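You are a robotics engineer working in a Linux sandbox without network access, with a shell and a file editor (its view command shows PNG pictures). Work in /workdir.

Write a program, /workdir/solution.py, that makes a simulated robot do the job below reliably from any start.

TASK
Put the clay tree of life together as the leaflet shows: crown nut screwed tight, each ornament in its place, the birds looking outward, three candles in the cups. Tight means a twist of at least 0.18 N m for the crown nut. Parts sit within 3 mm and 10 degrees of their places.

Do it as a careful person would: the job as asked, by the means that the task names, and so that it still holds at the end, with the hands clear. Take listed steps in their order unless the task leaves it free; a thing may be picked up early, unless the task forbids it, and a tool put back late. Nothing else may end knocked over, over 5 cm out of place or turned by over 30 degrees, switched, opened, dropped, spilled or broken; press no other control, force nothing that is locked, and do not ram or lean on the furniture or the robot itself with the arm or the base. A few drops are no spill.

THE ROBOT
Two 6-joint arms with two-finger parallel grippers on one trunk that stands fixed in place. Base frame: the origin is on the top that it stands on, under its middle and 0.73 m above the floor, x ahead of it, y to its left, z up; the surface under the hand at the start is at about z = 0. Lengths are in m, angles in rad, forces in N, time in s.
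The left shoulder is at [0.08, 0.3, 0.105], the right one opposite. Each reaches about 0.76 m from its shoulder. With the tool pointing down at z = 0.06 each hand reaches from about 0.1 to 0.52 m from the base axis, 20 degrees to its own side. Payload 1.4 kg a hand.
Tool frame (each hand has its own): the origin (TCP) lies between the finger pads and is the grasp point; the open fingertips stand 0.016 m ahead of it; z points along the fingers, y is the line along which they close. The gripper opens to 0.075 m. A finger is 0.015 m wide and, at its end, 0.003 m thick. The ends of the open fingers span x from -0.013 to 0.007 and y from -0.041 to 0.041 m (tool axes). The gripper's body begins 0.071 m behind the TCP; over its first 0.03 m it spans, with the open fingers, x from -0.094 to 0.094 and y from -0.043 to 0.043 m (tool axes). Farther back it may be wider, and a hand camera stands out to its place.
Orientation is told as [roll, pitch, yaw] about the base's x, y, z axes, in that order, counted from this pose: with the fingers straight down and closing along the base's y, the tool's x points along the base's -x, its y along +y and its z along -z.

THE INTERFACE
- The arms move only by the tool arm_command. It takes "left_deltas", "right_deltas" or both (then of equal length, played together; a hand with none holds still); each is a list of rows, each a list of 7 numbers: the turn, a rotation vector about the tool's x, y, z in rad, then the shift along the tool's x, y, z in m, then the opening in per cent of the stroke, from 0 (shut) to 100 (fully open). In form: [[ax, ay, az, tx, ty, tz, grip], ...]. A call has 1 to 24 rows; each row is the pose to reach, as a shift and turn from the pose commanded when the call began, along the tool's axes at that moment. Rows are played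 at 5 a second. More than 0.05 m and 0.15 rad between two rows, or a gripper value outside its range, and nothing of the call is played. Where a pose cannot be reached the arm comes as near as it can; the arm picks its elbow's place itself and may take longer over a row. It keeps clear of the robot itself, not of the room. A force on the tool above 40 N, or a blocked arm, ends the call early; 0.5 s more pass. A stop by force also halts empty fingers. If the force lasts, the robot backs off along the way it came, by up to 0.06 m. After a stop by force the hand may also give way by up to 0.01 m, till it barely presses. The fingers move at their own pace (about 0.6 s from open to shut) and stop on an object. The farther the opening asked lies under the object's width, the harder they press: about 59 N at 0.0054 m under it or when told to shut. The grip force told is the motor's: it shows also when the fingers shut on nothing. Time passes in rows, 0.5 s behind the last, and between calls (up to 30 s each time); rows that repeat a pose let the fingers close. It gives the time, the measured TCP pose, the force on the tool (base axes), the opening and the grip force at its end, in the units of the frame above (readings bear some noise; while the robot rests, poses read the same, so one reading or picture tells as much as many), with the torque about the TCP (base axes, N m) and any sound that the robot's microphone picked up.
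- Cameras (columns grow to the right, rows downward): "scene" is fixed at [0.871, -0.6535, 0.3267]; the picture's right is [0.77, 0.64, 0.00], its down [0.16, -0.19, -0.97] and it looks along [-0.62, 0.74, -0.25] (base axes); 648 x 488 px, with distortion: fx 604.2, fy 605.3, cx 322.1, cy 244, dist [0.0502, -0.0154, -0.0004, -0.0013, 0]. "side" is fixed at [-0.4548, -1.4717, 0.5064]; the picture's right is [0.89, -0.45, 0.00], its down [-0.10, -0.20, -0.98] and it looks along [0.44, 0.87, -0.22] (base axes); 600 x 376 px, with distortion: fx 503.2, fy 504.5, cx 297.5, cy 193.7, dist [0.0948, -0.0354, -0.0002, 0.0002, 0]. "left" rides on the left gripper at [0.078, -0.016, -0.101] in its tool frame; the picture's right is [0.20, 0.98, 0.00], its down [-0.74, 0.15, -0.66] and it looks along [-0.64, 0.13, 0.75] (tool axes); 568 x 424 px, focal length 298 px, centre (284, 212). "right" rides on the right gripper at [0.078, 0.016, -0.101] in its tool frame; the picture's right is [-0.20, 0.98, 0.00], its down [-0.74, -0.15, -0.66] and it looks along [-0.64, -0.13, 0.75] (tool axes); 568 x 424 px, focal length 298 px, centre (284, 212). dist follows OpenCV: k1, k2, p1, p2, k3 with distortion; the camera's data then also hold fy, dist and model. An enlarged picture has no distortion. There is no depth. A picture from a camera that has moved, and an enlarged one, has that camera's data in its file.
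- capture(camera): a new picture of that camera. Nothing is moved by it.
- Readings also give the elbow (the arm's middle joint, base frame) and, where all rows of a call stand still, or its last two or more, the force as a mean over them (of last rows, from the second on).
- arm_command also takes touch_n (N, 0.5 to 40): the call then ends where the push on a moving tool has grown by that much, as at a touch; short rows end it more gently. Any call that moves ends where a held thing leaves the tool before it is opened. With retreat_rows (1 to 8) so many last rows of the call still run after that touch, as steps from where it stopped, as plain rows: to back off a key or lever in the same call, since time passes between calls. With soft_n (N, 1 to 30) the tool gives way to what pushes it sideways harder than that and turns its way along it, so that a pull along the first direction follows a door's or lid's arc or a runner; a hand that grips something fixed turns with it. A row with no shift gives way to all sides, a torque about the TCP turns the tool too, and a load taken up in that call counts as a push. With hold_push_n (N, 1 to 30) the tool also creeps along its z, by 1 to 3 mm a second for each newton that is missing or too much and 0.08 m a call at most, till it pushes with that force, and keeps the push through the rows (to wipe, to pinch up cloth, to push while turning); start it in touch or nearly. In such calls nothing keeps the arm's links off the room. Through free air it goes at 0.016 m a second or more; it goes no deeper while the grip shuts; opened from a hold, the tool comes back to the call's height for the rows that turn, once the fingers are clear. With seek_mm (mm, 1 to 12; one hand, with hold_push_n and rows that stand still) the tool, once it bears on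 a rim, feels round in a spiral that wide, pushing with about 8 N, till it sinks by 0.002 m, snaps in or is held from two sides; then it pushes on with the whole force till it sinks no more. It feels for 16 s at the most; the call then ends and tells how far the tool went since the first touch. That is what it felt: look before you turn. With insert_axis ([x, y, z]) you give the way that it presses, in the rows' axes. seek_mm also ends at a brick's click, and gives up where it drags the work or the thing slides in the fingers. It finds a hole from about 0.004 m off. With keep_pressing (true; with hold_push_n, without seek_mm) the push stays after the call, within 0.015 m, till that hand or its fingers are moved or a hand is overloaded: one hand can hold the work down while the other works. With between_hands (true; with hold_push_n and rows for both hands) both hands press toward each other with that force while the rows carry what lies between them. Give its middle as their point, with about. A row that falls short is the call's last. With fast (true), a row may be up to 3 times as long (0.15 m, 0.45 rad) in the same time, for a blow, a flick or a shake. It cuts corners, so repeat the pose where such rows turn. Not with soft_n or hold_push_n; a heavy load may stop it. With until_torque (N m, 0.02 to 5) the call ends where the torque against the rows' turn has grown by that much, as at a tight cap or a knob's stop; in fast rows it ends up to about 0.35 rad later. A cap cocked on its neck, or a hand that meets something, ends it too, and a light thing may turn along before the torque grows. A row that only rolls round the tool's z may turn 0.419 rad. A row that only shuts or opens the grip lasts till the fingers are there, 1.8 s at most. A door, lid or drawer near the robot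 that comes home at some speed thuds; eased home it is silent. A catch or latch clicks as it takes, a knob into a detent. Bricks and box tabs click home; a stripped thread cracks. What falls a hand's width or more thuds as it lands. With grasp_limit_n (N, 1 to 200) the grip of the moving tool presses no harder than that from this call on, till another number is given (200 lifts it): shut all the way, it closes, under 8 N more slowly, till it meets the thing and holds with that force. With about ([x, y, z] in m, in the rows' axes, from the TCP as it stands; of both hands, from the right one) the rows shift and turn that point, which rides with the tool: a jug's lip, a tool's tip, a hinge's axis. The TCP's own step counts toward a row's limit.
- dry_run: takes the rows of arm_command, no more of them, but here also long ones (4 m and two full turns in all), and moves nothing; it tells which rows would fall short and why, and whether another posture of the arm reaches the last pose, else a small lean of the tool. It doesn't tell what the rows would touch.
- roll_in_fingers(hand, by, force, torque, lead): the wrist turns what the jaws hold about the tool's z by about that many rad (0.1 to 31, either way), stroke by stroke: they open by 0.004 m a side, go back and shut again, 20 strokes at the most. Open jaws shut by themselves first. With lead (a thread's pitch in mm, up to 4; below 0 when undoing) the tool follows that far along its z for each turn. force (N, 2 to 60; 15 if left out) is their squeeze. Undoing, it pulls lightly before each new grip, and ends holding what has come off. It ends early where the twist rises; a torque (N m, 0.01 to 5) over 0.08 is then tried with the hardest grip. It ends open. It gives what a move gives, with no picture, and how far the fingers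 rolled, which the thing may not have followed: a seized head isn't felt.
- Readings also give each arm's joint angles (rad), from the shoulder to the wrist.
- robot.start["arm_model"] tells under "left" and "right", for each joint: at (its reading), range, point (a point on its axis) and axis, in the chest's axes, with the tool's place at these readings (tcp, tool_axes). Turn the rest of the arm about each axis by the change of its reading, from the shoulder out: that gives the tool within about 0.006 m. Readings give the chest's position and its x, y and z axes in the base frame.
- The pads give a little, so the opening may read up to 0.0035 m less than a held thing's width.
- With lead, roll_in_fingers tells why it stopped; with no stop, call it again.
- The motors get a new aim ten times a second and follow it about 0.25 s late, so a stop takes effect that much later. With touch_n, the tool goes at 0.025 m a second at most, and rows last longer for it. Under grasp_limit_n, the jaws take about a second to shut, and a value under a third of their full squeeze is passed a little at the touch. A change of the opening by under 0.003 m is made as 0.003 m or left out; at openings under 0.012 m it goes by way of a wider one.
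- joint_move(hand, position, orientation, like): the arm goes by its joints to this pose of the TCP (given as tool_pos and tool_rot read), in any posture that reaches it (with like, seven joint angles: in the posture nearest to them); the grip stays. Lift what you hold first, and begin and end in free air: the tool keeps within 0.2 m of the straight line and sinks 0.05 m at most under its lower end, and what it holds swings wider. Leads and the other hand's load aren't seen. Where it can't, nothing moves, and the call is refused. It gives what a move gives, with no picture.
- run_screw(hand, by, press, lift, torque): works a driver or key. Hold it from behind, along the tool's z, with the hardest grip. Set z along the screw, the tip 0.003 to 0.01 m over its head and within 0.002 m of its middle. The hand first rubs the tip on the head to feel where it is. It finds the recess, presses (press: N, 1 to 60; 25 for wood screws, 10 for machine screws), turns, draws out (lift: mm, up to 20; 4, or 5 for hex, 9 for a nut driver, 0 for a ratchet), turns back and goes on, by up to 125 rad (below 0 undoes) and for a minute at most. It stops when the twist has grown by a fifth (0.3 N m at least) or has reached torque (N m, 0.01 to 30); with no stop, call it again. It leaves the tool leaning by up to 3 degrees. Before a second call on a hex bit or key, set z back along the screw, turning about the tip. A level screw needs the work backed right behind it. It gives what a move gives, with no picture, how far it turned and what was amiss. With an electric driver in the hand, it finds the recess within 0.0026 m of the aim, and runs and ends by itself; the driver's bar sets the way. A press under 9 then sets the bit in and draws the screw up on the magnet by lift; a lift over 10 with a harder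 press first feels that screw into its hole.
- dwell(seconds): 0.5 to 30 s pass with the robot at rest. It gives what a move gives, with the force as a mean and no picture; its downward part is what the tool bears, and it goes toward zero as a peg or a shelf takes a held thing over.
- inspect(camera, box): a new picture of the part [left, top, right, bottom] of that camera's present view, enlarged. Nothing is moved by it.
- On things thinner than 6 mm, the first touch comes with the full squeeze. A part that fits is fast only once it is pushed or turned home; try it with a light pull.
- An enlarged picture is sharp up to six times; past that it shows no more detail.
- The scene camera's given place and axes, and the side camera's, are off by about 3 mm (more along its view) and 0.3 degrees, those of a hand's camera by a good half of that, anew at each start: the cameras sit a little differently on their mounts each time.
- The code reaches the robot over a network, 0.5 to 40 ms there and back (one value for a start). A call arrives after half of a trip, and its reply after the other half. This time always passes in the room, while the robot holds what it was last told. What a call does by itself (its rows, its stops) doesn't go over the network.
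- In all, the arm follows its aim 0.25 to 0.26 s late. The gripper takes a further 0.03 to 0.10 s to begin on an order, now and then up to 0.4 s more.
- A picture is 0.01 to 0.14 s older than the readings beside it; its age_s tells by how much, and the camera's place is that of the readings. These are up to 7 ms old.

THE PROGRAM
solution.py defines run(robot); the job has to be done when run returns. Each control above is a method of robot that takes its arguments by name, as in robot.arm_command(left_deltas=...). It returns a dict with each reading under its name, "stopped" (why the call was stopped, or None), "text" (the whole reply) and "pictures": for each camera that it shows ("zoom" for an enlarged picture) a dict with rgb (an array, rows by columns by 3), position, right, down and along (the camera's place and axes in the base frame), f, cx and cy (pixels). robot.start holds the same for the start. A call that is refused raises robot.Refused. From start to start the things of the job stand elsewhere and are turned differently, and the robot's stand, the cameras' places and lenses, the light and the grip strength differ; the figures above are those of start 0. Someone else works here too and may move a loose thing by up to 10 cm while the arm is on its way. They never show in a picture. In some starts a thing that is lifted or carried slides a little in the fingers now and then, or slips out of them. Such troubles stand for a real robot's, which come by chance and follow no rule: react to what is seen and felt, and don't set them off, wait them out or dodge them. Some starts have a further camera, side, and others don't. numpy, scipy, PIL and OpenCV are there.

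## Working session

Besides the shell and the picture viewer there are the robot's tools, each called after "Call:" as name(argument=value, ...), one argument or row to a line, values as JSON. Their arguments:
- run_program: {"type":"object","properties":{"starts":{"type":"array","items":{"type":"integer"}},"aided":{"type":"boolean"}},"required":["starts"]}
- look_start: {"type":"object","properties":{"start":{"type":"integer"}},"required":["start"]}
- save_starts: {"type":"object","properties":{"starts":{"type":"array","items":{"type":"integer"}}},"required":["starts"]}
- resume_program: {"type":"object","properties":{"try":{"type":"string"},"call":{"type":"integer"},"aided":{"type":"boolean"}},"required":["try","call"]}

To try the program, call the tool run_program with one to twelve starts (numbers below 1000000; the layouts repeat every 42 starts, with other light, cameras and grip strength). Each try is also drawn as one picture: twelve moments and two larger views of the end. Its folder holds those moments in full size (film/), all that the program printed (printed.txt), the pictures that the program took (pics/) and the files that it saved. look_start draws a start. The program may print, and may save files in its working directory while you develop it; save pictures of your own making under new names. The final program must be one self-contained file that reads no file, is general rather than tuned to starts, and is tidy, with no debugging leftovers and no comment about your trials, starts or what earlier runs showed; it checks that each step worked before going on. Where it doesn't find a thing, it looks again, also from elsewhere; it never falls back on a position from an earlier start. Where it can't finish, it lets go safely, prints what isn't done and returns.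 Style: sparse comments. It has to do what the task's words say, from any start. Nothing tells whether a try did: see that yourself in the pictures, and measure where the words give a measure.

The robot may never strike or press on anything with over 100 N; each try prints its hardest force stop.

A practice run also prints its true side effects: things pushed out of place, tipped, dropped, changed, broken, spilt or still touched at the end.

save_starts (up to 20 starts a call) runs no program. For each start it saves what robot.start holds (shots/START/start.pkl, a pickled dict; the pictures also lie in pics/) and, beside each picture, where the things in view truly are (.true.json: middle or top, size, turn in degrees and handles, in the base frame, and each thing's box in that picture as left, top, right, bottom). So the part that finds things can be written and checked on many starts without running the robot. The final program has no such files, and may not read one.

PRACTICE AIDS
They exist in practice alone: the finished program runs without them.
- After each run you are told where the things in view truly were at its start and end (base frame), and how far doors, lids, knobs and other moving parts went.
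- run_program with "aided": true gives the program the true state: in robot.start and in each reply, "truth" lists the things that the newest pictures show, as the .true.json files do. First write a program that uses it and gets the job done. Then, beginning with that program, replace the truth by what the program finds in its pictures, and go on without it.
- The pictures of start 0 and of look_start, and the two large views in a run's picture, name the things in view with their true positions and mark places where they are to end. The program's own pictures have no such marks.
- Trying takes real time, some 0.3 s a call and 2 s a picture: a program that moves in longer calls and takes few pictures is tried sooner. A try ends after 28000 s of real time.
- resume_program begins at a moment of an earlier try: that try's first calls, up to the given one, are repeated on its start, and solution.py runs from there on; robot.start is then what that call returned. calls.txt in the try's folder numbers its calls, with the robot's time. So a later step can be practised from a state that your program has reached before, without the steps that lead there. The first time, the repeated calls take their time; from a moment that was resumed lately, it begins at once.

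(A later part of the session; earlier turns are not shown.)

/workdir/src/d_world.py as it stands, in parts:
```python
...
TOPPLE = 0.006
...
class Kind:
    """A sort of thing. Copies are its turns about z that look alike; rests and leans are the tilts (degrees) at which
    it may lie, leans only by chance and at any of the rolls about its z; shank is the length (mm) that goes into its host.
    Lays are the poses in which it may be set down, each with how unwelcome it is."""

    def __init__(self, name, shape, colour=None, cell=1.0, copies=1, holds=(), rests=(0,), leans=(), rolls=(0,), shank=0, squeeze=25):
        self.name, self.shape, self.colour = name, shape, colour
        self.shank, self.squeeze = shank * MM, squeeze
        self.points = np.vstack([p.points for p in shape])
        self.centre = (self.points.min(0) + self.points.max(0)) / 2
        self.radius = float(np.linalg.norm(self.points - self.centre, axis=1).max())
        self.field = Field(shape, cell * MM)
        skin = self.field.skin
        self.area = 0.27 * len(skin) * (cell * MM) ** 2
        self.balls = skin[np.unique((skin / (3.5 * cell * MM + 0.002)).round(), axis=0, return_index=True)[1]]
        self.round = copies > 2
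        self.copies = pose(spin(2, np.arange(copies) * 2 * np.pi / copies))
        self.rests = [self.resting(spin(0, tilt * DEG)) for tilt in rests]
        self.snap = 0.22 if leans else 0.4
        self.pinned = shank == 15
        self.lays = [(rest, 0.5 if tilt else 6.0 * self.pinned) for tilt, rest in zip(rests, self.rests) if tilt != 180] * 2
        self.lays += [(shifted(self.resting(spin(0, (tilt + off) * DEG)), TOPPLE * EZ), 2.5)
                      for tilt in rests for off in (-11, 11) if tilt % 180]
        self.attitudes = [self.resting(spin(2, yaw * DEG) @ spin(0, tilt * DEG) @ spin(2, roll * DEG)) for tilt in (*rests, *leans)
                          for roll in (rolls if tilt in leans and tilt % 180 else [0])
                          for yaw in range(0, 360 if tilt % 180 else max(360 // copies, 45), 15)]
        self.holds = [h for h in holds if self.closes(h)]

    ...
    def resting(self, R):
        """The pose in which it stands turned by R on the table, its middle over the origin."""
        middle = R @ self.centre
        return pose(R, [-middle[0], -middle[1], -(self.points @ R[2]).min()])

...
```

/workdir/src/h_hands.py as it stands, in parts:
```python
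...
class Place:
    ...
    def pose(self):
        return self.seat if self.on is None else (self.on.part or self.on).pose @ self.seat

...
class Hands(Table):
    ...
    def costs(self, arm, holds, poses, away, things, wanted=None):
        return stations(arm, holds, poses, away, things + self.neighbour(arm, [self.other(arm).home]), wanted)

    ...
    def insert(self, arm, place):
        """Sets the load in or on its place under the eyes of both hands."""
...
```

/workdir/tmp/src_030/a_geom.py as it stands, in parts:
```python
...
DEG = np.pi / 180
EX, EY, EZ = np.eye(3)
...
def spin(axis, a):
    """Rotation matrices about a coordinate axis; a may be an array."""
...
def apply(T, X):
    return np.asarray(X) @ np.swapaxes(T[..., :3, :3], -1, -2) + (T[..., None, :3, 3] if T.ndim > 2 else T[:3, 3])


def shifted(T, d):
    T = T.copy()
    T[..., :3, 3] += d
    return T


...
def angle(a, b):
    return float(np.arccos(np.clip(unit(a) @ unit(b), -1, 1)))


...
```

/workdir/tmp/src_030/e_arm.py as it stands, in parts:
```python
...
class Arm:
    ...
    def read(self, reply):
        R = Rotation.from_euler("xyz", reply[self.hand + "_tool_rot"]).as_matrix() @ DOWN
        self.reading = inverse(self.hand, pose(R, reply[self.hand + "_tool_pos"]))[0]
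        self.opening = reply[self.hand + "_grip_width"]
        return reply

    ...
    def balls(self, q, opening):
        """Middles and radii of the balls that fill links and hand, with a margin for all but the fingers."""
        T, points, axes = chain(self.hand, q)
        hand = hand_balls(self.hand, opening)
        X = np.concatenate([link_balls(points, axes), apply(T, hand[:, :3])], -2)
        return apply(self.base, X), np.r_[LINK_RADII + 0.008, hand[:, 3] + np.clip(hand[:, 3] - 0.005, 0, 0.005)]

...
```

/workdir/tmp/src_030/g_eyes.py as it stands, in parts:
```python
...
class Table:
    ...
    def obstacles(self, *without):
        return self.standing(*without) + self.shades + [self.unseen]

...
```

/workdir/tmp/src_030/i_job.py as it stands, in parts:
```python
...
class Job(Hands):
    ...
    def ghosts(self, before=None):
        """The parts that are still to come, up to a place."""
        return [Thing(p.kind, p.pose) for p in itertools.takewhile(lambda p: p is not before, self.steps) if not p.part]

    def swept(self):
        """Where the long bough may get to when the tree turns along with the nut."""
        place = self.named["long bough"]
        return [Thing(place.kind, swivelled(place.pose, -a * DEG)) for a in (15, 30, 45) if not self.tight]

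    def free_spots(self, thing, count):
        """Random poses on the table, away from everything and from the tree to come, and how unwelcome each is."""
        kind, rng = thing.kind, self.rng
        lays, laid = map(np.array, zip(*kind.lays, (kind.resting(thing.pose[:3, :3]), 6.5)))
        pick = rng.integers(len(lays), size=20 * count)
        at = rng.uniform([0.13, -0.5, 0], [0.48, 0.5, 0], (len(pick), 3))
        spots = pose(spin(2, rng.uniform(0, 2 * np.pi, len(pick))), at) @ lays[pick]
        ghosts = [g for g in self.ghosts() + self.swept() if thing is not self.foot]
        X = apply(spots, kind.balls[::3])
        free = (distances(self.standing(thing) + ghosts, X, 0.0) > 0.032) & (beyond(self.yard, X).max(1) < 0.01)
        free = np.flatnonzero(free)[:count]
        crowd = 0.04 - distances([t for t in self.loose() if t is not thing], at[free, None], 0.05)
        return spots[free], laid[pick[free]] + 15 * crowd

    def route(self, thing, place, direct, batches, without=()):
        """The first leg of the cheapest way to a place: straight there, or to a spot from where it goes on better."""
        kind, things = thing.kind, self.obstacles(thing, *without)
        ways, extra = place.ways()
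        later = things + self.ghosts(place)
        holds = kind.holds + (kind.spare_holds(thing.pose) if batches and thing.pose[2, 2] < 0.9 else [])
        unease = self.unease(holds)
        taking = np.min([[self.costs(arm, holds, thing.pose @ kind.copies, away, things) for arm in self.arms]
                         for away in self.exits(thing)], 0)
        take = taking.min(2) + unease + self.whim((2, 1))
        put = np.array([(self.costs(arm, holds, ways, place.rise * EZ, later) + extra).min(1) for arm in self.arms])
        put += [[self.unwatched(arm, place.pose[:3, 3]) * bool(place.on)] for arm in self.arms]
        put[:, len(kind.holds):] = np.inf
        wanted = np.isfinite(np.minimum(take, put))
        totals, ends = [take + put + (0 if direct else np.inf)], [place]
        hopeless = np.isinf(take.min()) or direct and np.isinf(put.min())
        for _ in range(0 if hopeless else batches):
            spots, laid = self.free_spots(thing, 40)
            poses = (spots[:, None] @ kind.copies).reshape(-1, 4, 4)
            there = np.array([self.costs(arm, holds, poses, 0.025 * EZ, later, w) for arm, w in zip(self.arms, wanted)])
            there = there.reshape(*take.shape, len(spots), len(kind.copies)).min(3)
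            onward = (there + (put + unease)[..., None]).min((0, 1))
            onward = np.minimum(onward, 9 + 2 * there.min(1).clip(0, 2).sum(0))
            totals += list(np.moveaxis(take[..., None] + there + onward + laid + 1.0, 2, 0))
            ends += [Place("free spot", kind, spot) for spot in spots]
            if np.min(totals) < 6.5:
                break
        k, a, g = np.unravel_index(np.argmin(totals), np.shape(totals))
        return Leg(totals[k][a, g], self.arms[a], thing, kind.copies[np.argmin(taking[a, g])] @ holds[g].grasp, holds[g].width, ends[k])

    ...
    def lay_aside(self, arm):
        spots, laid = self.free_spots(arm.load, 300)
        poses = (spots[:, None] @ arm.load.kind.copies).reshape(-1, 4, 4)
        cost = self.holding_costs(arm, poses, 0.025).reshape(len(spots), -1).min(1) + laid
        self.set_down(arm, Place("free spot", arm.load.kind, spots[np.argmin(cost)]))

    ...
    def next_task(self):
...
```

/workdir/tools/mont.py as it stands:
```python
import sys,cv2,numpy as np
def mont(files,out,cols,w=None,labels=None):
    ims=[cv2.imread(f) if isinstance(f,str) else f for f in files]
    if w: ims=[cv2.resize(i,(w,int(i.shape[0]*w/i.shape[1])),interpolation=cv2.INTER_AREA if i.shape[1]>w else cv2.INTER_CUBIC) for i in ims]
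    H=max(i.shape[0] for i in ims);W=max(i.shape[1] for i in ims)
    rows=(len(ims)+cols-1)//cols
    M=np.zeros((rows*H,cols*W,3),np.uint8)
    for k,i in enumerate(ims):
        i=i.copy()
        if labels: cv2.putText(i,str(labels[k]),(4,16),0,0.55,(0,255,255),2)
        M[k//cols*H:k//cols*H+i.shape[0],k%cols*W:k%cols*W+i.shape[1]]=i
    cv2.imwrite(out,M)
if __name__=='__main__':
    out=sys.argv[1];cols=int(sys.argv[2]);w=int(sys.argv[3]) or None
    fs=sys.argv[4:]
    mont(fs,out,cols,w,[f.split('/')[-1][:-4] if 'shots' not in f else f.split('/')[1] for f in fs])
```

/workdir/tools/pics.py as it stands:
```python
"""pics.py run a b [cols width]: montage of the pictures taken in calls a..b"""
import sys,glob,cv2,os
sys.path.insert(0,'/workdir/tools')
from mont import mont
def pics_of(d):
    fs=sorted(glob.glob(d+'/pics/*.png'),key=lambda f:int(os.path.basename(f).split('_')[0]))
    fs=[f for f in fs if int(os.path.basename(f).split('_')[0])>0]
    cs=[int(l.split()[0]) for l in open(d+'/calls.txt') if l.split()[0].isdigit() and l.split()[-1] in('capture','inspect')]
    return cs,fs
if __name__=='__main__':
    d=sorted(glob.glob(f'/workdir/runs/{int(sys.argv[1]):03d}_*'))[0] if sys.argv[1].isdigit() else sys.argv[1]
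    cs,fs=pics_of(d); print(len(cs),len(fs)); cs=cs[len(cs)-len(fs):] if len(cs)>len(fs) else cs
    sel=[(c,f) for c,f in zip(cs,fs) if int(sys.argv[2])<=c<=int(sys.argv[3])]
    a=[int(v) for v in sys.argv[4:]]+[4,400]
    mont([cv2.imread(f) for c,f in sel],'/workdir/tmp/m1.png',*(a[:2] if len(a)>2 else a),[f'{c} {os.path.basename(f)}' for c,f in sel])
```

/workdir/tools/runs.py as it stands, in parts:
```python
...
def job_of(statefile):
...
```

```bash
cd /workdir && cat src/f_plan.py; cat tools/dev.py tools/runs.py; cat tools/harness.py
```

```text
# ---------------------------------------------------------------- planning

BACK = 0.045
SLACK = 0.015
JOINT_EFFORT = np.array([1.5, 1.5, 1.2, 0.7, 0.7, 0.5])


class Limb:
    """An arm in some postures, as an obstacle."""
    colour = None

    def __init__(self, arm, postures, margin):
        X, radii = arm.balls(np.array(postures), arm.opening)
        keep = (radii > 0.008) | (np.arange(len(radii)) % 3 == 0)
        self.middles, self.radii = X[:, keep].reshape(-1, 3), np.tile(radii[keep] + margin, len(X))
        self.points = np.vstack([self.middles - 0.09, self.middles + 0.09])

    def field(self, X):
        return np.concatenate([(cdist(x, self.middles) - self.radii).min(1) for x in np.array_split(X, len(X) // 4000 + 1)])


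def beyond(hull, X):
    """How far points lie outside a convex outline on the table."""
    return (X[..., :2] @ hull.equations[:, :2].T + hull.equations[:, 2]).max(-1)


class Unseen:
    """The room that unknown things might fill: under a floor, and beyond the fence round the kit or else far ahead."""
    name, colour, points = "unseen", None, np.array([[-2, -2, 0], [2, 2, 0.3]])

    def __init__(self):
        self.floor, self.fence = -1.0, None

    def field(self, X):
        z = X[:, 2]
        far = 0.87 * (0.43 - X[:, 0]) + 0.5 * z if self.fence is None else 0.8 * z + 0.6 * (0.06 - beyond(self.fence, X))
        return np.minimum(np.maximum(far, z - 0.29), z - self.floor)


def clearance(arm, Q, opening, things, load=None):
    """How far links, hand and load (a kind, its pose in the tool's frame) keep from things, table and upper arm."""
    X, radii = arm.balls(Q, opening)
    body = slice(len(LINK_RADII) - 2, len(LINK_RADII) + 19)
    own = (np.linalg.norm(X[:, body, None] - X[:, None, :3], axis=-1) - radii[body, None] - radii[:3]).min((1, 2))
    least = np.min([distances(things, X, radii), 2.5 * (X[..., 2] - radii).min(1) + 0.001, own], 0)
    if load is not None:
        X = apply(arm.forward(Q) @ load[1], load[0].balls)
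        least = np.min([least, distances(things, X, 0.002), X[..., 2].min(1)], 0)
    return least


def stations(arm, holds, poses, away, things, wanted=None):
    """For each hold and each pose of a part, the cost of taking it there and shifting it away, or the reverse."""
    grasps, widths, _ = map(np.array, zip(*holds))
    tools = poses[None] @ grasps[:, None]
    stops = [tools, tools @ pose(None, -BACK * EZ), shifted(tools, away)]
    Q, room = arm.solve(np.array(stops))
    room = room.min(0)
    ok = (room > 0.01) & (np.abs(Q - Q[0]).max((0, -1)) < 1.0)
    if wanted is not None:
        ok &= wanted[:, None]
    clear = np.zeros(ok.shape)
    for width in np.unique(widths):
        pick = np.nonzero(ok & (widths == width)[:, None])
        least = np.full(len(pick[0]), 0.04)
        for stop, share, opening in ((0, 1, SLACK), (1, 0.45, SLACK), (1, 1, SLACK), (2, 0.4, 0), (2, 1, 0)):
            live = least > 0.0005
            if live.any():
                q = (1 - share) * Q[0][pick][live] + share * Q[stop][pick][live]
                least[live] = np.minimum(least[live], clearance(arm, q, width + opening, things))
        clear[pick] = least
    reach = np.linalg.norm(tools[..., :2, 3] - arm.base[:2, 3], axis=-1)
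    cost = 0.04 / np.maximum(room, 0.01) + 0.005 / np.maximum(clear, 5e-4) + 0.15 * np.abs(Q[0, ..., 4]) + 0.04 * Q[0, ..., 5] ** 2
    ok, sight = clear > 0.0005, np.linspace(0.35, 1, 6)[:, None] * arm.lens[:3, 3]
    cost[ok] += 150 * np.maximum(0.012 - distances(things, apply(tools[ok], np.vstack([sight, sight - sight[:, 2:] * BACK / sight[-1, 2] * EZ])), 0.0), 0)
    return np.where(ok, cost + 3 * np.maximum(reach - 0.42, 0), np.inf)


def find_path(arm, goal, opening, things, doubts, load, rng):
    """Postures that lead to the goal at a safe distance from things and from doubtful room, or None.
    Only near an end that lies closer to either may the way do so too."""
    ends = np.array([arm.q, goal])
    tools, slope = arm.forward(ends), 0.5
    tight = [clearance(arm, ends, opening, group, load) for group in (things, doubts)]

    def free(Q):
        away, ok = cdist(arm.forward(Q)[:, :3, 3], tools[:, :3, 3]), np.ones(len(Q), bool)
        for group, least, gain in zip((things, doubts), tight, (0.18, slope)):
            need = np.minimum(0.6 * least, least) - 0.001 + np.where(least < 0, gain, 0.18) * away
            ok &= clearance(arm, Q, opening, group, load) > np.minimum(need.min(1), 0.022)
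        return ok

    def passable(a, b):
        Q = np.linspace(a, b, int(norm((b - a) * JOINT_EFFORT) / 0.045) + 3)[1:-1]
        return free(Q[::4]).all() and free(Q).all()

    if passable(*ends):
        return ends[1:]
    above = arm.solve(np.array([shifted(T, h * EZ) for T in tools for h in (0.04, 0.09, 0.15)]))[0]
    for count, spread, slope in ((60, 0.15, 0.5), (150, 0.3, 0.4), (400, 0.6, 0.18)):
        along = np.clip(rng.uniform(-0.4, 1.4, (count, 1)), 0, 1)
        nodes = ends[0] + along * (ends[1] - ends[0]) + rng.normal(size=(count, 6)) * rng.uniform(0, spread, (count, 1))
        nodes[:, 1] -= rng.uniform(0, 2 * spread + 0.2, count)
        nodes = np.clip(np.vstack([nodes, above, arm.trail]), JOINT_LOW + 0.12, JOINT_HIGH - 0.12)
        nodes = np.vstack([ends, nodes[free(nodes) & (arm.solve(arm.forward(nodes))[1] > 0.03)]])
        lengths = cdist(nodes * JOINT_EFFORT, nodes * JOINT_EFFORT) + 0.1
        tried = np.zeros(lengths.shape, bool)
        for _ in range(2 * count):
            far, before = dijkstra(lengths, indices=1, return_predecessors=True)
            if far[0] > 1e3:
                break
            way = [0]
            while way[-1] != 1:
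                way.append(before[way[-1]])
            for a, b in zip(way, way[1:]):
                if not tried[a, b] and not passable(nodes[a], nodes[b]):
                    lengths[a, b] = lengths[b, a] = 1e6
                    break
                tried[a, b] = True
            else:
                return nodes[way[1:]]
    return None
import sys,glob,pickle,os
sys.path.insert(0,'/workdir/tools')
from mont import mont
import grid
def source(upto='z'): return ''.join(open(f).read() for f in sorted(glob.glob('/workdir/src/?_*.py')) if os.path.basename(f)[0]<=upto)
for _f in sorted(glob.glob('/workdir/src/?_*.py')): exec(compile(open(_f).read(),_f,'exec'))
np.set_printoptions(precision=2,suppress=True,linewidth=170)
def draw(view,items,others=(),up=1,im=None,col=(255,255,255),gain=1):
    if im is None:
        im=(255*(view.rgb[:,:,::-1]/255)**(1/gain)).astype(np.uint8).copy()
        if up!=1: im=cv2.resize(im,None,fx=up,fy=up,interpolation=cv2.INTER_CUBIC)
    for k,(s,T) in enumerate(items):
        h=[o for j,(s2,P) in enumerate(list(items)+list(others)) if j!=k for o in outlines(view,s2,P)]
        X,n,a,b=contour(view,s,T,h,4/up)
        for p in view.pixels(X)*up: cv2.circle(im,(int(p[0]*16-8),int(p[1]*16-8)),14,col,-1,cv2.LINE_AA,4)
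    return im
def aspic(view): return dict(rgb=view.rgb.astype(np.uint8),position=view.pose[:3,3],right=view.pose[:3,0],down=view.pose[:3,1],along=view.pose[:3,2],f=view.f,cx=view.centre[0],cy=view.centre[1])
def rd(r,h):
    T=pose(Rotation.from_euler('xyz',r[h+'_tool_rot']).as_matrix()@DOWN,r[h+'_tool_pos'])
    return T,inverse(h,T)[0]
def sdist(view,piece,T,q):
    uv=view.pixels(apply(inv(view.pose)@T,piece.points)); P=uv[cv2.convexHull(uv.astype(np.float32),returnPoints=False)[:,0]]
    e=np.roll(P,-1,0)-P; k=np.linalg.norm(e,axis=1)>1e-3; n=unit(e[k,::-1]*[1,-1])
    return (q@n.T-(n*P[k]).sum(1)).max(1)
def owned(view,shape,T,others,reach,step=4):
    X,n,a,b=contour(view,shape,T,others,step); uv=view.pixels(X)
    if len(X)<8: return None
    at,cl=find_borders(view,uv,n,a,b,reach)
    own=outlines(view,shape,T); Tc=inv(view.pose)@T
    idx=np.array([k for k,p in enumerate(shape) if Outline(view,p,Tc).shown])
    who=idx[first_hit(view,own,uv-0.3*n)]
    k=cl>0.35
    return (uv+at[:,None]*n)[k],who[k],cl[k]
def bundle(build,P,obs,fixed=(),rounds=(8,5,4,3,3),sig=2.0,belief=None,others=None,colours=None):
    """obs: list of [view,T,T_prior]; P dict of params"""
    names=[k for k in P if k not in fixed]; P=dict(P); P0=dict(P)
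    belief=information(0.1,0.03) if belief is None else belief
    for reach in rounds:
        S=build(P); Sd=[build({**P,k:P[k]+0.05}) for k in names]
        H=np.eye(len(names))/sig**2; g=np.array([P[k]-P0[k] for k in names])/sig**2; back=[]; allr=[]
        for i,o in enumerate(obs):
            v,T,Tp=o; m=owned(v,build(P,colours[i]) if colours and colours[i] else S,T,others[i] if others else [],reach)
            if m is None: back.append(None); continue
            q,who,cl=m
            def res(S2,T2,base=None):
                r=np.zeros(len(q)) if base is None else base.copy()
                for k in np.unique(who):
                    if base is not None and S2[k].points.shape==S[k].points.shape and np.allclose(S2[k].points,S[k].points,atol=1e-9): continue
                    r[who==k]=sdist(v,S2[k],T2,q[who==k])
                return r
            r=res(S,T); allr.append(r)
            A=np.array([(res(s,T,r)-r)/0.05 for s in Sd]).T
            B=np.array([(res(S,nudged(T,e*1e-4))-r)/1e-4 for e in np.eye(6)]).T
            w=cl**2/(1+(r/max(1.2,reach/3))**2)**2/1.5**2
            BB=np.linalg.inv(B.T@(B*w[:,None])+belief); AB=A.T@(B*w[:,None]); gb=B.T@(w*r)+belief@gap(Tp,T)
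            H+=A.T@(A*w[:,None])-AB@BB@AB.T; g+=A.T@(w*r)-AB@BB@gb; back.append((BB,AB,gb))
        d=-np.linalg.solve(H,g)
        for k,x in zip(names,d): P[k]+=x
        for o,b in zip(obs,back):
            if b: o[1]=nudged(o[1],-b[0]@(b[2]+b[1].T@d))
    sd=np.sqrt(np.diag(np.linalg.inv(H)))
    print('mad px',np.median(np.abs(np.concatenate(allr))).round(2),' '.join(f'{k}={P[k]:.2f}({s:.2f})' for k,s in zip(names,sd)))
    return P
# exec after tools/dev.py: replay helpers
import json,pickle,glob,os
from pics import pics_of
class _Stub:
    class Refused(Exception): pass
    def __init__(s,start=0): s.start=pickle.load(open(f'/workdir/shots/{start}/start.pkl','rb')); s.n=0
    def capture(s,camera): return s.start
def rundir(n): return sorted(glob.glob(f'/workdir/runs/{int(n):03d}_*'))[0] if str(n).isdigit() else n
def job_of(statefile):
    st=pickle.load(open(statefile,'rb')); job=Job(_Stub())
    job.things=[Thing(job.kinds[n],T) for n,T,h in st['things']]; job.fixtures=[Thing(job.kinds[n],T) for n,T in st['fixtures']]
    job.yard = ConvexHull(st['yard']) if st.get('yard') is not None else None; job.fence_in(); at=lambda k: None if k is None else job.things[k]
    for t,s in zip(job.things,st['things']): t.host=at(s[2])
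    for p,(k,seat) in zip(job.steps,st['parts']):
        p.part=at(k)
        if p.name in('foot','crown nut'): p.seat=seat
    job.foot=job.things[0]; job.__dict__.update(st['flags']); job.rng.bit_generator.state=st['rng']
    for a,d,k in zip(job.arms,st['arms'],st['loads']):
        a.__dict__.update(d); a.assume(a.flaws); a.load=at(k); a.reading=inverse(a.hand,a.aim)[0]; a.opening=a.grip
    return job
def view_of(job,run,call,hand=None,opening=None):
    cs,fs=pics_of(rundir(run)); cs=cs[len(cs)-len(fs):]; f=fs[cs.index(call)]
    pic=json.load(open(f[:-3]+'json')); pic['rgb']=cv2.imread(f)[:,:,::-1]; v=View(pic)
    if hand is None: hand=min((0,1),key=lambda k:norm(v.pose[:3,3]-BASE[HANDS[k]]))
    a=job.arms[hand]; a.reading=inverse(a.hand,v.pose@inv(a.told_lens))[0]; v.pose=a.camera(a.reading)
    if opening is not None: a.opening=opening
    v.hands=[o for shape,T in a.fingers() for o in outlines(v,shape,T)]
    return v


# ---- development harness
import pickle, time, base64, zlib, os, sys, traceback
np.set_printoptions(precision=1, suppress=True, linewidth=190)
SHOTS = []; T00 = time.time(); JOB = None; DRAW = True
LOG = open('log.txt', 'w')
def log(*a): print(*a, file=LOG, flush=True)
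def draw(view, items, name):
    SHOTS.append(name)
    if not DRAW: return
    im = view.rgb[:, :, ::-1].astype(np.uint8).copy()
    for k, (s, T) in enumerate(items):
        h = view.hands + [o for j, (s2, P) in enumerate(list(items)) if j != k for o in outlines(view, s2, P)]
        X, n, a, b = contour(view, s, T, h, 5)
        for p in view.pixels(X): cv2.circle(im, (int(p[0] * 16 - 8), int(p[1] * 16 - 8)), 14, (255, 255, 255), -1, cv2.LINE_AA, 4)
    cv2.imwrite(f"d{len(SHOTS):04d}_{name.replace(' ', '_')}.jpg", im, [cv2.IMWRITE_JPEG_QUALITY, 80])
class Counted:
    def __init__(s, robot): s._r = robot; s.n = 0; s.t = 0; s.pics = 0
    def __getattr__(s, k):
        f = getattr(s._r, k)
        if k in ('start', 'Refused'): return f
        def g(**kw):
            r = f(**kw); s.n += 1; s.t = r.get('time_s', s.t); s.last = r; s.pics += k in ('capture', 'inspect')
            if r.get('stopped'): log('   !! STOP', s.n, r['stopped'])
            for l in r.get('text', '').split('\n'):
                if 'sound' in l or 'heard' in l: log('   !! SOUND', s.n, l)
            return r
        return g
def save_state(job, name):
    ix = lambda t: job.things.index(t) if t in job.things else None
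    st = dict(things=[(t.kind.name, t.pose, ix(t.host)) for t in job.things], fixtures=[(t.kind.name, t.pose) for t in job.fixtures], yard=job.yard and job.yard.points,
              parts=[(ix(p.part), p.seat) for p in job.steps], flags={k: getattr(job, k) for k in ('surveyed', 'stand_chosen', 'tight', 'lost_at')},
              arms=[{k: v for k, v in a.__dict__.items() if k in ('flaws', 'aim', 'bias', 'sense', 'grip', 'told_lens', 'sightings', 'held', 'screen', 'window')} for a in job.arms],
              loads=[ix(a.load) for a in job.arms], call=job.robot.n, rng=job.rng.bit_generator.state)
    pickle.dump(st, open(f'state_{job.robot.n:04d}_{name.replace(" ", "_")}.pkl', 'wb'))
def load_state(job, st):
    job.things = [Thing(job.kinds[n], T) for n, T, h in st['things']]; job.fixtures = [Thing(job.kinds[n], T) for n, T in st['fixtures']]
    job.yard = ConvexHull(st['yard']) if st.get('yard') is not None else None; job.fence_in(); at = lambda k: None if k is None else job.things[k]
    for t, s in zip(job.things, st['things']): t.host = at(s[2])
    for p, (k, seat) in zip(job.steps, st['parts']):
        p.part = at(k)
        if p.name in ('foot', 'crown nut'): p.seat = seat
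    job.foot = job.things[0]; job.__dict__.update(st['flags']); job.rng.bit_generator.state = st['rng']
    for a, d, k in zip(job.arms, st['arms'], st['loads']): a.__dict__.update(d); a.assume(a.flaws); a.load = at(k)
    job.robot.n = st['call'] + 2
_recognise = recognise
def recognise(patches, kinds, others):
    r = _recognise(patches, kinds, others); score, kind, T = r
    name = f"rec{len(patches)} {kind.name if kind else None} {score:.2f}"
    if kind:
        draw(patches[-1].view, [(kind.shape, T)], name)
        log('     ', len(SHOTS), name, apply(T, kind.centre) * 1e3, 'tilt', round(angle(T[:3, 2], EZ) / DEG), 'low', round(apply(T, kind.points)[:, 2].min() * 1e3, 1))
    return r
_find_board = find_board
def find_board(views, masks, corners, places):
    score, T = _find_board(views, masks, corners, places); log('   board', corners[2] * 1e3, round(score, 2), T[:3, 3] * 1e3, round(heading(T) / DEG, 1))
    return score, T
_find_disc = find_disc
def find_disc(view):
    r = _find_disc(view); log('      disc', round(r[0], 2), r[1] * 1e3); return r
_calibrate = calibrate
def calibrate(arm, foot, movable):
    r = _calibrate(arm, foot, movable); log('      calib', arm.hand, len(arm.sightings), 'worst', round(r[1], 1), r[0][:3, 3] * 1e3); return r
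_fit = Table.fit
def fit(self, views, thing, belief, reaches, start=None):
    f = _fit(self, views, thing, belief, reaches, start); who = sys._getframe(1).f_code.co_name; c = thing.kind.centre
    if start is None and (who != "spot_foot" or f.score > 0.5):
        n0 = len(SHOTS) + 1
        if who != 'anchored' or f.score < 0.4:
            for v in (views[-1:] if who == 'locate' else views if who != 'follow_host' or f.score < 0.4 else []): draw(v, [(thing.kind.shape, f.pose)], f'{who} {thing.kind.name} {f.score:.2f}')
        P = thing.kind.like(f.pose, thing.pose)
        log('      ', who, thing.kind.name, len(views), round(f.score, 2), 'deg', gap(thing.pose, P)[:3] / DEG, 'mm', (apply(P, c) - thing.centre) * 1e3, f'd{n0}' if len(SHOTS) >= n0 else '', f'c{self.robot.n}')
    return f
Table.fit = fit
def traced(cls, name, before=None, after=None):
    f = getattr(cls, name)
    def g(*a, **k):
        if before: before(*a, **k)
        r = f(*a, **k)
        if after: after(r, *a, **k)
        return r
    setattr(cls, name, g)
def stamp(job): return f'[call {job.robot.n} t {job.robot.t:.0f} real {time.time() - T00:.0f}]'
def tiltof(G): return round(angle(G[:3, 2], -EZ) / DEG)
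for _n in ('begin', 'fill', 'stand_foot', 'screw', 'straighten', 'review', 'recover'):
    traced(Job, _n, lambda job, place, _n=_n: (log(_n.upper(), place.name, stamp(job)), save_state(job, _n + '_' + place.name)))
traced(Job, 'carry', lambda job, leg: log('  carry', leg.thing.kind.name, leg.thing.centre * 1e3, 'tilt', round(angle(leg.thing.pose[:3, 2], EZ) / DEG), leg.arm.hand, 'cost', round(leg.cost, 2), 'w', leg.width * 1e3, 'in part', tiltof(leg.grasp), 'on table', tiltof(leg.thing.pose @ leg.grasp), '->', leg.end.name, leg.end.pose[:3, 3] * 1e3, stamp(job)))
traced(Job, 'choose_stand', None, lambda r, job: log('  stand', job.foot.pose[:3, 3] * 1e3, round(heading(job.foot.pose) / DEG), '->', job.steps[0].seat[:3, 3] * 1e3, round(heading(job.steps[0].seat) / DEG)))
traced(Job, 'bear', None, lambda r, job, arm, goal, h, *a, **k: log('    bear', round(h * 1e3, 1), 'off', (arm.load.pose[:3, 3] - goal[:3, 3] - h * EZ) * 1e3, 'tilt', round(angle(arm.load.pose[:3, 2], goal[:3, 2]) / DEG, 1), 'F', arm.reply[arm.hand + '_ft_force'], 'w', round(arm.opening * 1e3, 1)))
traced(Job, 'fit_load', None, lambda r, job, arm, *a: log('    !! SLID' if r > 0.007 else '    load off', round(r * 1e3, 1)) if r > 0.004 else None)
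traced(Job, 'post', None, lambda r, job, arm, point, *a: log('    post', len(r), ((r[-1].tool @ r[-1].lens)[:3, 3] - point) * 1e3, 'own', ((arm.tool @ arm.lens)[:3, 3] - point) * 1e3, stamp(job)))
traced(Job, 'best_stroke', None, lambda r, job, thing, *a: log('    stroke', r[0].hand, 'w', r[2] * 1e3, 'tilt', tiltof(r[1]), 'by', round(r[3] / DEG)))
traced(Job, 'swivel', None, lambda r, job, arm, start, axis, a0, a, *_, **k: log('    swivel', round(a / DEG), 'off', gap(swivelled(start, a, axis), arm.tool)[3:] * 1e3, 'F', arm.reply[arm.hand + '_ft_force'], 'T', arm.reply[arm.hand + '_wrist_torque'], 'z', round(arm.tool[2, 3] * 1e3, 1)) if a else None)
traced(Job, 'nut_dots', None, lambda r, job, *a: log('    dots', round(abs(r), 3), round(np.angle(r) / DEG / 10, 1), 'tree', round(heading(job.foot.pose) / DEG, 1), job.foot.pose[:2, 3] * 1e3))
traced(Job, 'thread_left', None, lambda r, job, *a: log('    thread left', round(r * 1e3, 2), stamp(job)))
for _n in ('search', 'find_foot', 'learn_both', 'lay_aside', 'check', 'set_down', 'insert', 'descend'): traced(Job, _n, lambda job, *a, _n=_n: log('   ', _n, stamp(job)))
traced(Job, 'search', None, lambda r, job, *a: log('   searched: missing', [k.name for k in job.missing()], 'unsure', [t.kind.name for t in job.things if t.glimpse], stamp(job)))
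_pinch = Hands.pinch
def pinch(self, arm, width, squeeze):
    try: _pinch(self, arm, width, squeeze)
    finally: log('    pinch', round(width * 1e3, 1), '->', round(arm.opening * 1e3, 1), arm.reply[arm.hand + '_gripper_force'])
Hands.pinch = pinch
TROUBLES = []; MAXT = 8
def _tinit(self, *a):
    TROUBLES.append(type(self))
    if TROUBLES.count(Trouble) > MAXT: log('ABORT', *a); JOB.reviewed = True
    Exception.__init__(self, *a); log('  !! TROUBLE', type(self).__name__, *a, [f.name for f in traceback.extract_stack()[-7:-1] if f.name != 'g'], stamp(JOB))
Trouble.__init__ = _tinit
def setup(robot):
    global JOB
    JOB = job = Job(Counted(robot))
    if STATE: load_state(job, pickle.loads(zlib.decompress(base64.b64decode(STATE))))
    return job
def run(robot):
    job = setup(robot)
    try: job.work()
    finally:
        job.finish(); save_state(job, 'end'); print(stamp(job), 'pics', job.robot.pics)
```

```bash
cd /workdir && cat > tmp/t11.py <<'EOF'
exec(open('tools/dev.py').read()); exec(open('tools/runs.py').read())
import sys,resource,time
job=job_of(sys.argv[1])
task,place=job.next_task(); print(task.__name__,place.name)
def carry(leg): print('carry',leg.thing.kind.name,leg.thing.centre*1e3,leg.arm.hand,round(leg.cost,2),leg.width,leg.end.name,leg.end.pose[:3,3]*1e3,round(angle(leg.end.pose[:3,2],EZ)/DEG))
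job.carry=carry
t=time.time()
try: task(place)
except Trouble as e: print('trouble',e)
print(time.time()-t, resource.getrusage(resource.RUSAGE_SELF).ru_maxrss/1e3,'MB')
kind=place.kind
ways,extra=place.ways()
for thing in [t for t in job.things if t.kind is kind and t.host is None]:
    things=job.obstacles(thing); later=things+job.ghosts(place)
    for arm in job.arms:
        put=(job.costs(arm,kind.holds,ways,place.rise*EZ,later)+extra).min(1)
        take=job.costs(arm,kind.holds,thing.pose@kind.copies,0.025*EZ,things).min(1)
        print(arm.hand)
        for h,p,t in zip(kind.holds,put,take):
            if np.isfinite(p) or np.isfinite(t): print('  tilt',round(angle(h.grasp[:3,2],-EZ)/DEG)*int(np.sign(h.grasp[2,0]+1e-9)),'put',round(p,2),'take',round(t,2))
EOF
python tmp/t11.py tmp/off8/state_0245_fill_long_bough.pkl | head -8; python tmp/t11.py tmp/off0/state_0271_fill_back_right_cactus.pkl
```

```text
fill long bough
carry candle [ 223.69 -134.77   34.  ] right 2.42 0.018000000000000002 free spot [167.32 173.64   0.  ] 0
6.950546741485596 1013.348 MB
left
  tilt 10 put inf take 0.89
  tilt 0 put inf take 0.89
  tilt -10 put inf take 0.81
  tilt -20 put 3.36 take 0.77
fill back right cactus
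carry cactus [ 202.61 -113.86   12.78] right 8.32 0.0245 free spot [ 184.19 -129.27   14.96] 80
9.457379341125488 507.52 MB
left
  tilt -90 put inf take 1.62
  tilt -105 put inf take 0.69
  tilt -120 put inf take 0.67
  tilt -135 put inf take 1.52
right
  tilt 60 put inf take 0.81
  tilt 50 put inf take 0.87
  tilt 40 put 0.93 take inf
  tilt 40 put 1.02 take inf
  tilt 30 put 0.68 take inf
  tilt 30 put 0.63 take inf
  tilt 20 put 0.67 take inf
  tilt 20 put 0.61 take inf
  tilt 10 put 0.66 take inf
  tilt 10 put 0.6 take inf
  tilt 0 put 0.64 take inf
  tilt 0 put 0.62 take inf
  tilt -10 put 0.82 take inf
  tilt -10 put 0.69 take inf
  tilt -20 put 2.92 take inf
  tilt -30 put 1.51 take inf
  tilt -30 put 1.76 take inf
  tilt -40 put 0.9 take inf
  tilt -40 put 0.92 take inf
  tilt -50 put 0.66 take inf
  tilt -50 put 0.58 take inf
  tilt -60 put inf take 7.24
  tilt -60 put inf take 0.84
  tilt 105 put inf take 6.51
  tilt 90 put inf take 0.56
  tilt 75 put inf take 0.65
  tilt -75 put inf take 1.11
```

```bash
cd /workdir && python - <<'EOF'
import sys
sys.path.insert(0,'tools'); from ed import sub
sub('d','''    Lays are the poses in which it may be set down, each with how unwelcome it is."""''','''    Lays are the poses in which it may be set down, each with the pose that it then sinks to and how unwelcome it is."""''')
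sub('d','''        self.lays = [(rest, 0.5 if tilt else 6.0 * self.pinned) for tilt, rest in zip(rests, self.rests) if tilt != 180] * 2
        self.lays += [(shifted(self.resting(spin(0, (tilt + off) * DEG)), TOPPLE * EZ), 2.5)
                      for tilt in rests for off in (-11, 11) if tilt % 180]''','''        self.lays = [(rest, rest, 0.5 if tilt else 6.0 * self.pinned) for tilt, rest in zip(rests, self.rests) if tilt != 180] * 2
        self.lays += [(shifted(self.resting(spin(0, (tilt + off) * DEG)), TOPPLE * EZ), rest, 2.5)
                      for tilt, rest in zip(rests, self.rests) for off in (-11, 11) if tilt % 180]''')
sub('i','''        """Random poses on the table, away from everything and from the tree to come, and how unwelcome each is."""
        kind, rng = thing.kind, self.rng
        lays, laid = map(np.array, zip(*kind.lays, (kind.resting(thing.pose[:3, :3]), 6.5)))
        pick = rng.integers(len(lays), size=20 * count)
        at = rng.uniform([0.13, -0.5, 0], [0.48, 0.5, 0], (len(pick), 3))
        spots = pose(spin(2, rng.uniform(0, 2 * np.pi, len(pick))), at) @ lays[pick]
        ghosts = [g for g in self.ghosts() + self.swept() if thing is not self.foot]
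        X = apply(spots, kind.balls[::3])''','''        """Random lays on the table, away from everything and from the tree to come."""
        kind, rng, same = thing.kind, self.rng, thing.kind.resting(thing.pose[:3, :3])
        lays, rests, laid = map(np.array, zip(*kind.lays, (same, same, 6.5)))
        pick = rng.integers(len(lays), size=20 * count)
        at = rng.uniform([0.13, -0.5, 0], [0.48, 0.5, 0], (len(pick), 3))
        frames = pose(spin(2, rng.uniform(0, 2 * np.pi, len(pick))), at)
        spots, rests = frames @ lays[pick], frames @ rests[pick]
        ghosts = [g for g in self.ghosts() + self.swept() if thing is not self.foot]
        X = apply(spots, kind.balls[::3])''')
sub('i','''        return spots[free], laid[pick[free]] + 15 * crowd''','''        return spots[free], rests[free], laid[pick[free]] + 15 * crowd''')
sub('i','''        wanted = np.isfinite(np.minimum(take, put))
        totals, ends''','''
        def at(spots, other_end):
            poses = (spots[:, None] @ kind.copies).reshape(-1, 4, 4)
            cost = [self.costs(arm, holds, poses, 0.025 * EZ, later, np.isfinite(c)) for arm, c in zip(self.arms, other_end)]
            return np.reshape(cost, (*take.shape, len(spots), len(kind.copies))).min(3)

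        totals, ends''')
sub('i','''            spots, laid = self.free_spots(thing, 40)
            poses = (spots[:, None] @ kind.copies).reshape(-1, 4, 4)
            there = np.array([self.costs(arm, holds, poses, 0.025 * EZ, later, w) for arm, w in zip(self.arms, wanted)])
            there = there.reshape(*take.shape, len(spots), len(kind.copies)).min(3)
            onward = (there + (put + unease)[..., None]).min((0, 1))
            onward = np.minimum(onward, 9 + 2 * there.min(1).clip(0, 2).sum(0))''','''            spots, rests, laid = self.free_spots(thing, 40)
            there, again = at(spots, take), at(rests, put)
            onward = (again + (put + unease)[..., None]).min((0, 1))
            onward = np.minimum(onward, 9 + 2 * np.minimum(there, again).min(1).clip(0, 2).sum(0))''')
sub('i','''        spots, laid = self.free_spots(arm.load, 300)''','''        spots, _, laid = self.free_spots(arm.load, 300)''')
EOF
grep -n "lays" src/*.py tools/*.py | head; cat src/e_arm.py
```

```text
src/d_world.py:99:        self.lays = [(rest, rest, 0.5 if tilt else 6.0 * self.pinned) for tilt, rest in zip(rests, self.rests) if tilt != 180] * 2
src/d_world.py:100:        self.lays += [(shifted(self.resting(spin(0, (tilt + off) * DEG)), TOPPLE * EZ), rest, 2.5)
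src/e_arm.py:117:        """Plays commanded tool poses; tells whether they ran to their end."""
src/i_job.py:60:        """Random lays on the table, away from everything and from the tree to come."""
src/i_job.py:62:        lays, rests, laid = map(np.array, zip(*kind.lays, (same, same, 6.5)))
src/i_job.py:63:        pick = rng.integers(len(lays), size=20 * count)
src/i_job.py:66:        spots, rests = frames @ lays[pick], frames @ rests[pick]


# ---------------------------------------------------------------- arms

STROKE = 0.075
FRICTION_LAG = np.array([0.7, 3.0, 2.5, 7.0, 6.5, 6.5]) * 1e-3
# What the readings hide: joint offsets, sag per N m, turn and shift of the camera, turn and shift of the base.
FLAWS = np.r_[np.zeros(7), 1.1e-3, 1.1e-3, [0.012] * 3, np.zeros(12)]
FLAW_SPREAD = np.r_[[0.015] * 3, [0.05] * 3, 1e-5, 4e-4, 4e-4, [4e-3] * 3, [3e-3] * 3, [1.5e-3] * 3, [0.01] * 3, [8e-3] * 3]


def gravity_torques(hand, q):
    T, points, axes = chain(hand, q)
    masses = [(1, 1.4, (points[..., 1, :] + points[..., 2, :]) / 2), (2, 1.0, (points[..., 2, :] + points[..., 3, :]) / 2),
              (3, 0.8, (points[..., 3, :] + points[..., 4, :]) / 2), (5, 0.78, (T @ [-0.033, 0, -0.101, 1])[..., :3])]
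    torques = np.zeros(np.shape(q))
    for last, mass, at in masses:
        lever = at[..., None, :] - points
        torques += (np.arange(6) <= last) * 9.81 * mass * (lever[..., 0] * axes[..., 1] - lever[..., 1] * axes[..., 0])
    return torques


class Arm:
    """One arm, moved and read in true joints and poses."""

    def __init__(self, robot, hand):
        self.robot, self.hand = robot, hand
        self.side = SIDE[hand]
        self.home = np.array([0.35 * self.side, -0.3, 1.5, 1.2, 0, 0])
        self.grip, self.load, self.held, self.trail = STROKE, None, np.eye(4), self.home
        self.bias, self.sense = np.zeros(6), np.zeros(6)
        self.reply = self.read(robot.start)
        self.aim = forward(hand, self.reading)
        self.wide = View(robot.capture(camera=hand)["pictures"][hand])
        self.told_lens = inv(self.aim) @ self.wide.pose
        self.screen = painted(self.wide, self.fingers(self.aim), 1) >= 0
        self.window = ~grown(np.pad(self.screen[1:-1, 1:-1], 1, constant_values=True), 26)
        self.sightings = []
        self.assume(FLAWS)

    def assume(self, flaws):
        self.flaws = flaws
        self.lens = nudged(np.eye(4), flaws[12:18]) @ self.told_lens
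        self.base = nudged(np.eye(4), flaws[18:], BASE[self.hand])

    def read(self, reply):
        R = Rotation.from_euler("xyz", reply[self.hand + "_tool_rot"]).as_matrix() @ DOWN
        self.reading = inverse(self.hand, pose(R, reply[self.hand + "_tool_pos"]))[0]
        self.opening = reply[self.hand + "_grip_width"]
        return reply

    def hidden(self, q):
        return self.flaws[:6] + self.flaws[6:12] * gravity_torques(self.hand, q)

    @property
    def q(self):
        return self.reading + self.hidden(self.reading)

    @property
    def tool(self):
        return self.forward(self.q)

    def forward(self, q):
        return self.base @ forward(self.hand, q)

    def solve(self, T):
        q, room = inverse(self.hand, inv(self.base) @ T)
        told = q - self.flaws[:6]
        return q, np.minimum(room, np.minimum(told - JOINT_LOW, JOINT_HIGH - told).min(-1))

    def balls(self, q, opening):
        """Middles and radii of the balls that fill links and hand, with a margin for all but the fingers."""
        T, points, axes = chain(self.hand, q)
        hand = hand_balls(self.hand, opening)
        X = np.concatenate([link_balls(points, axes), apply(T, hand[:, :3])], -2)
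        return apply(self.base, X), np.r_[LINK_RADII + 0.008, hand[:, 3] + np.clip(hand[:, 3] - 0.005, 0, 0.005)]

    def fingers(self, tool=None):
        tool = self.tool if tool is None else tool
        return [(shape, tool @ pose(None, [0, side * self.opening / 2, 0])) for side, shape in HAND.items()]

    def look(self, around=None, margin=0.0):
        """A picture, enlarged on the given points if there are any."""
        if around is None:
            view = View(self.robot.capture(camera=self.hand)["pictures"][self.hand])
        else:
            X, size = np.maximum(apply(inv(self.tool @ self.lens), around), [-9, -9, 0.03]), self.wide.size
            uv = np.clip(self.wide.pixels(X), 0, size)
            share = np.clip(((np.ptp(uv, axis=0) + 2 * margin * self.wide.f / X[:, 2].mean()) / size).max(), 1 / 6, 1)
            low = np.clip((uv.min(0) + uv.max(0) - share * size) / 2, 0, (1 - share) * size)
            box = [int(v) for v in np.r_[low, low + share * size]]
            view = View(self.robot.inspect(camera=self.hand, box=box)["pictures"]["zoom"])
        self.reading = inverse(self.hand, view.pose @ inv(self.told_lens))[0]
        view.pose = self.camera(self.reading)
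        return view

    def camera(self, reading):
        return self.forward(reading + self.hidden(reading)) @ self.lens

    def has_in_view(self, cameras, X):
        """Which points each camera pose shows from near by, clear of the open hand and of the picture's edges."""
        local = apply(inv(cameras), X)
        at = np.clip(self.wide.pixels(local), 0, self.wide.size - 1).astype(int)
        return self.window[at[..., 1], at[..., 0]] & (local[..., 2] > 0.1) & (np.linalg.norm(local, axis=-1) < 0.58)

    def jump(self, q):
        """Goes to a posture by the robot's own path, which also sets the command anew."""
        told = q - self.hidden(q)
        self.sense = np.sign(told - self.reading)
        self.aim = forward(self.hand, told)
        angles = Rotation.from_matrix(self.aim[:3, :3] @ DOWN).as_euler("xyz")
        self.read(self.robot.joint_move(hand=self.hand, position=self.aim[:3, 3].tolist(), orientation=angles.tolist(),
                                        like=joints_to_reading(self.hand, told)))
        self.bias = np.zeros(6)

    def send(self, aims, **options):
        """Plays commanded tool poses; tells whether they ran to their end."""
        lead = gap(self.aim, aims[0])
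        count = int(max(norm(lead[:3]) / 0.14, norm(lead[3:]) / 0.048)) + 1
        aims = [nudged(self.aim, lead * k / count) for k in range(1, count)] + aims
        for first in range(0, len(aims), 24):
            part = aims[first:first + 24]
            rows = [[*turn_of(D[:3, :3]).tolist(), *D[:3, 3].tolist(), float(np.clip(100 * self.grip / STROKE, 0, 100))]
                    for D in inv(self.aim) @ np.array(part)]
            self.reply = self.read(self.robot.arm_command(**{self.hand + "_deltas": rows}, **options))
            self.aim = part[-1]
            if self.reply["stopped"]:
                self.aim = forward(self.hand, self.reading + self.bias)
                return False
        return True

    def follow(self, postures, pace=1.0, rest=1, free=True, **options):
        """Goes through postures, ahead of the joints' friction. Only a move that ends in free air shows the sag."""
        corners = np.vstack([self.q, postures])
        path = np.vstack([np.linspace(a, b, int(np.abs(b - a).max() / 0.02) + 1, endpoint=False)
                          for a, b in zip(corners, corners[1:])] + [corners[-1]])
        T = forward(self.hand, path)
        turns = Rotation.from_matrix(T[1:, :3, :3] @ np.swapaxes(T[:-1, :3, :3], 1, 2)).magnitude()
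        effort = np.max([np.linalg.norm(np.diff(T[:, :3, 3], axis=0), axis=1) / 0.042, turns / 0.118,
                         np.abs(np.diff(path, axis=0)).max(1) / 0.16], 0)
        done = np.r_[0, np.cumsum(effort / pace + 1e-9)]
        for count in itertools.count(1):
            steps = np.minimum(1, np.minimum(np.arange(1, count + 1) * 0.6, np.arange(count, 0, -1) * 0.4))
            if steps.sum() >= done[-1]:
                break
        rows = np.array([np.interp(np.cumsum(steps) / steps.sum() * done[-1], done, joint) for joint in path.T]).T
        rows -= self.hidden(rows - self.flaws[:6])
        aims, anchor = [], self.reading
        for q in rows:
            moved = ((q - anchor) * self.sense > 0) | (np.abs(q - anchor) > 0.3 * FRICTION_LAG)
            self.sense, anchor = np.where(moved, np.sign(q - anchor), self.sense), np.where(moved, q, anchor)
            aims.append(forward(self.hand, np.clip(anchor + self.bias + FRICTION_LAG * self.sense, JOINT_LOW, JOINT_HIGH)))
        whole = self.send(aims + aims[-1:] * rest, **options)
        if whole and free:
            self.bias += 0.7 * np.clip(anchor - self.reading, -0.05, 0.05)
        return whole

    def line(self, T, pace=0.5, about=None, **options):
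        """Goes straight to a tool pose; about is a point of the tool that is to move straight."""
        start, about = self.tool, np.zeros(3) if about is None else about
        x = np.r_[gap(start, T)[:3], apply(T, about) - apply(start, about)]
        count = int(max(norm(x[:3]) / 0.05, norm(x[3:]) / 0.008)) + 1
        poses = np.array([nudged(start, x * k / count, apply(start, about)) for k in range(1, count + 1)])
        return self.follow(np.clip(self.solve(poses)[0], JOINT_LOW, JOINT_HIGH), pace, **options)

    def settle(self, T, tolerance, about=None, tries=3, **options):
        about = np.zeros(3) if about is None else about
        for _ in range(tries):
            if norm(apply(T, about) - apply(self.tool, about)) < tolerance and norm(gap(self.tool, T)[:3]) < 0.03:
                break
            if not self.line(T, 0.4, about, **options):
                return False
        return True

    def jaws(self, opening, squeeze=None, rows=1):
        self.grip = min(opening, STROKE)
        self.send([self.aim] * rows, **({} if squeeze is None else {"grasp_limit_n": squeeze}))


def calibrate(arm, foot, movable):
    """Finds the arm's flaws from its sightings (joint readings, the foot's pose in the camera's frame, weights, and where
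    the foot stood, None if where it is now). Returns the foot's pose, which may shift only if it is movable, and the
    worst of the sightings' misses, in standard deviations."""
    readings, seen, weights, stood = zip(*arm.sightings)
    readings, middle = np.array(readings), pose(None, foot.kind.centre)
    torques, seen = gravity_torques(arm.hand, readings), np.array(seen) @ middle
    whitening = np.swapaxes(np.linalg.cholesky(inv(inv(weights) + inv(information(2.5e-3, 6e-4)))), 1, 2)
    spread = np.r_[FLAW_SPREAD, np.array([0.3, 0.05, 0.05]) * (1 if movable else 1e-4)]

    def placed(x):
        return nudged(foot.pose, np.r_[0, 0, x[24:], 0])

    def misses(y):
        x = y * spread
        arm.assume(FLAWS + x[:24])
        found = arm.forward(readings + arm.flaws[:6] + arm.flaws[6:12] * torques) @ arm.lens @ seen
        true = np.array([placed(x) if T is None else T for T in stood]) @ middle
        off = np.c_[Rotation.from_matrix((found @ inv(true))[:, :3, :3]).as_rotvec(), (found - true)[:, :3, 3]]
        off = (whitening @ off[..., None])[..., 0]
        return np.r_[(off / (1 + (off ** 2).sum(1, keepdims=True) / 40) ** 0.25).ravel(), y]

    y = least_squares(misses, np.r_[(arm.flaws - FLAWS) / FLAW_SPREAD, 0, 0, 0], max_nfev=15).x
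    worst = np.linalg.norm(misses(y)[:-len(y)].reshape(-1, 6), axis=1).max()
    return placed(y * spread), worst
```

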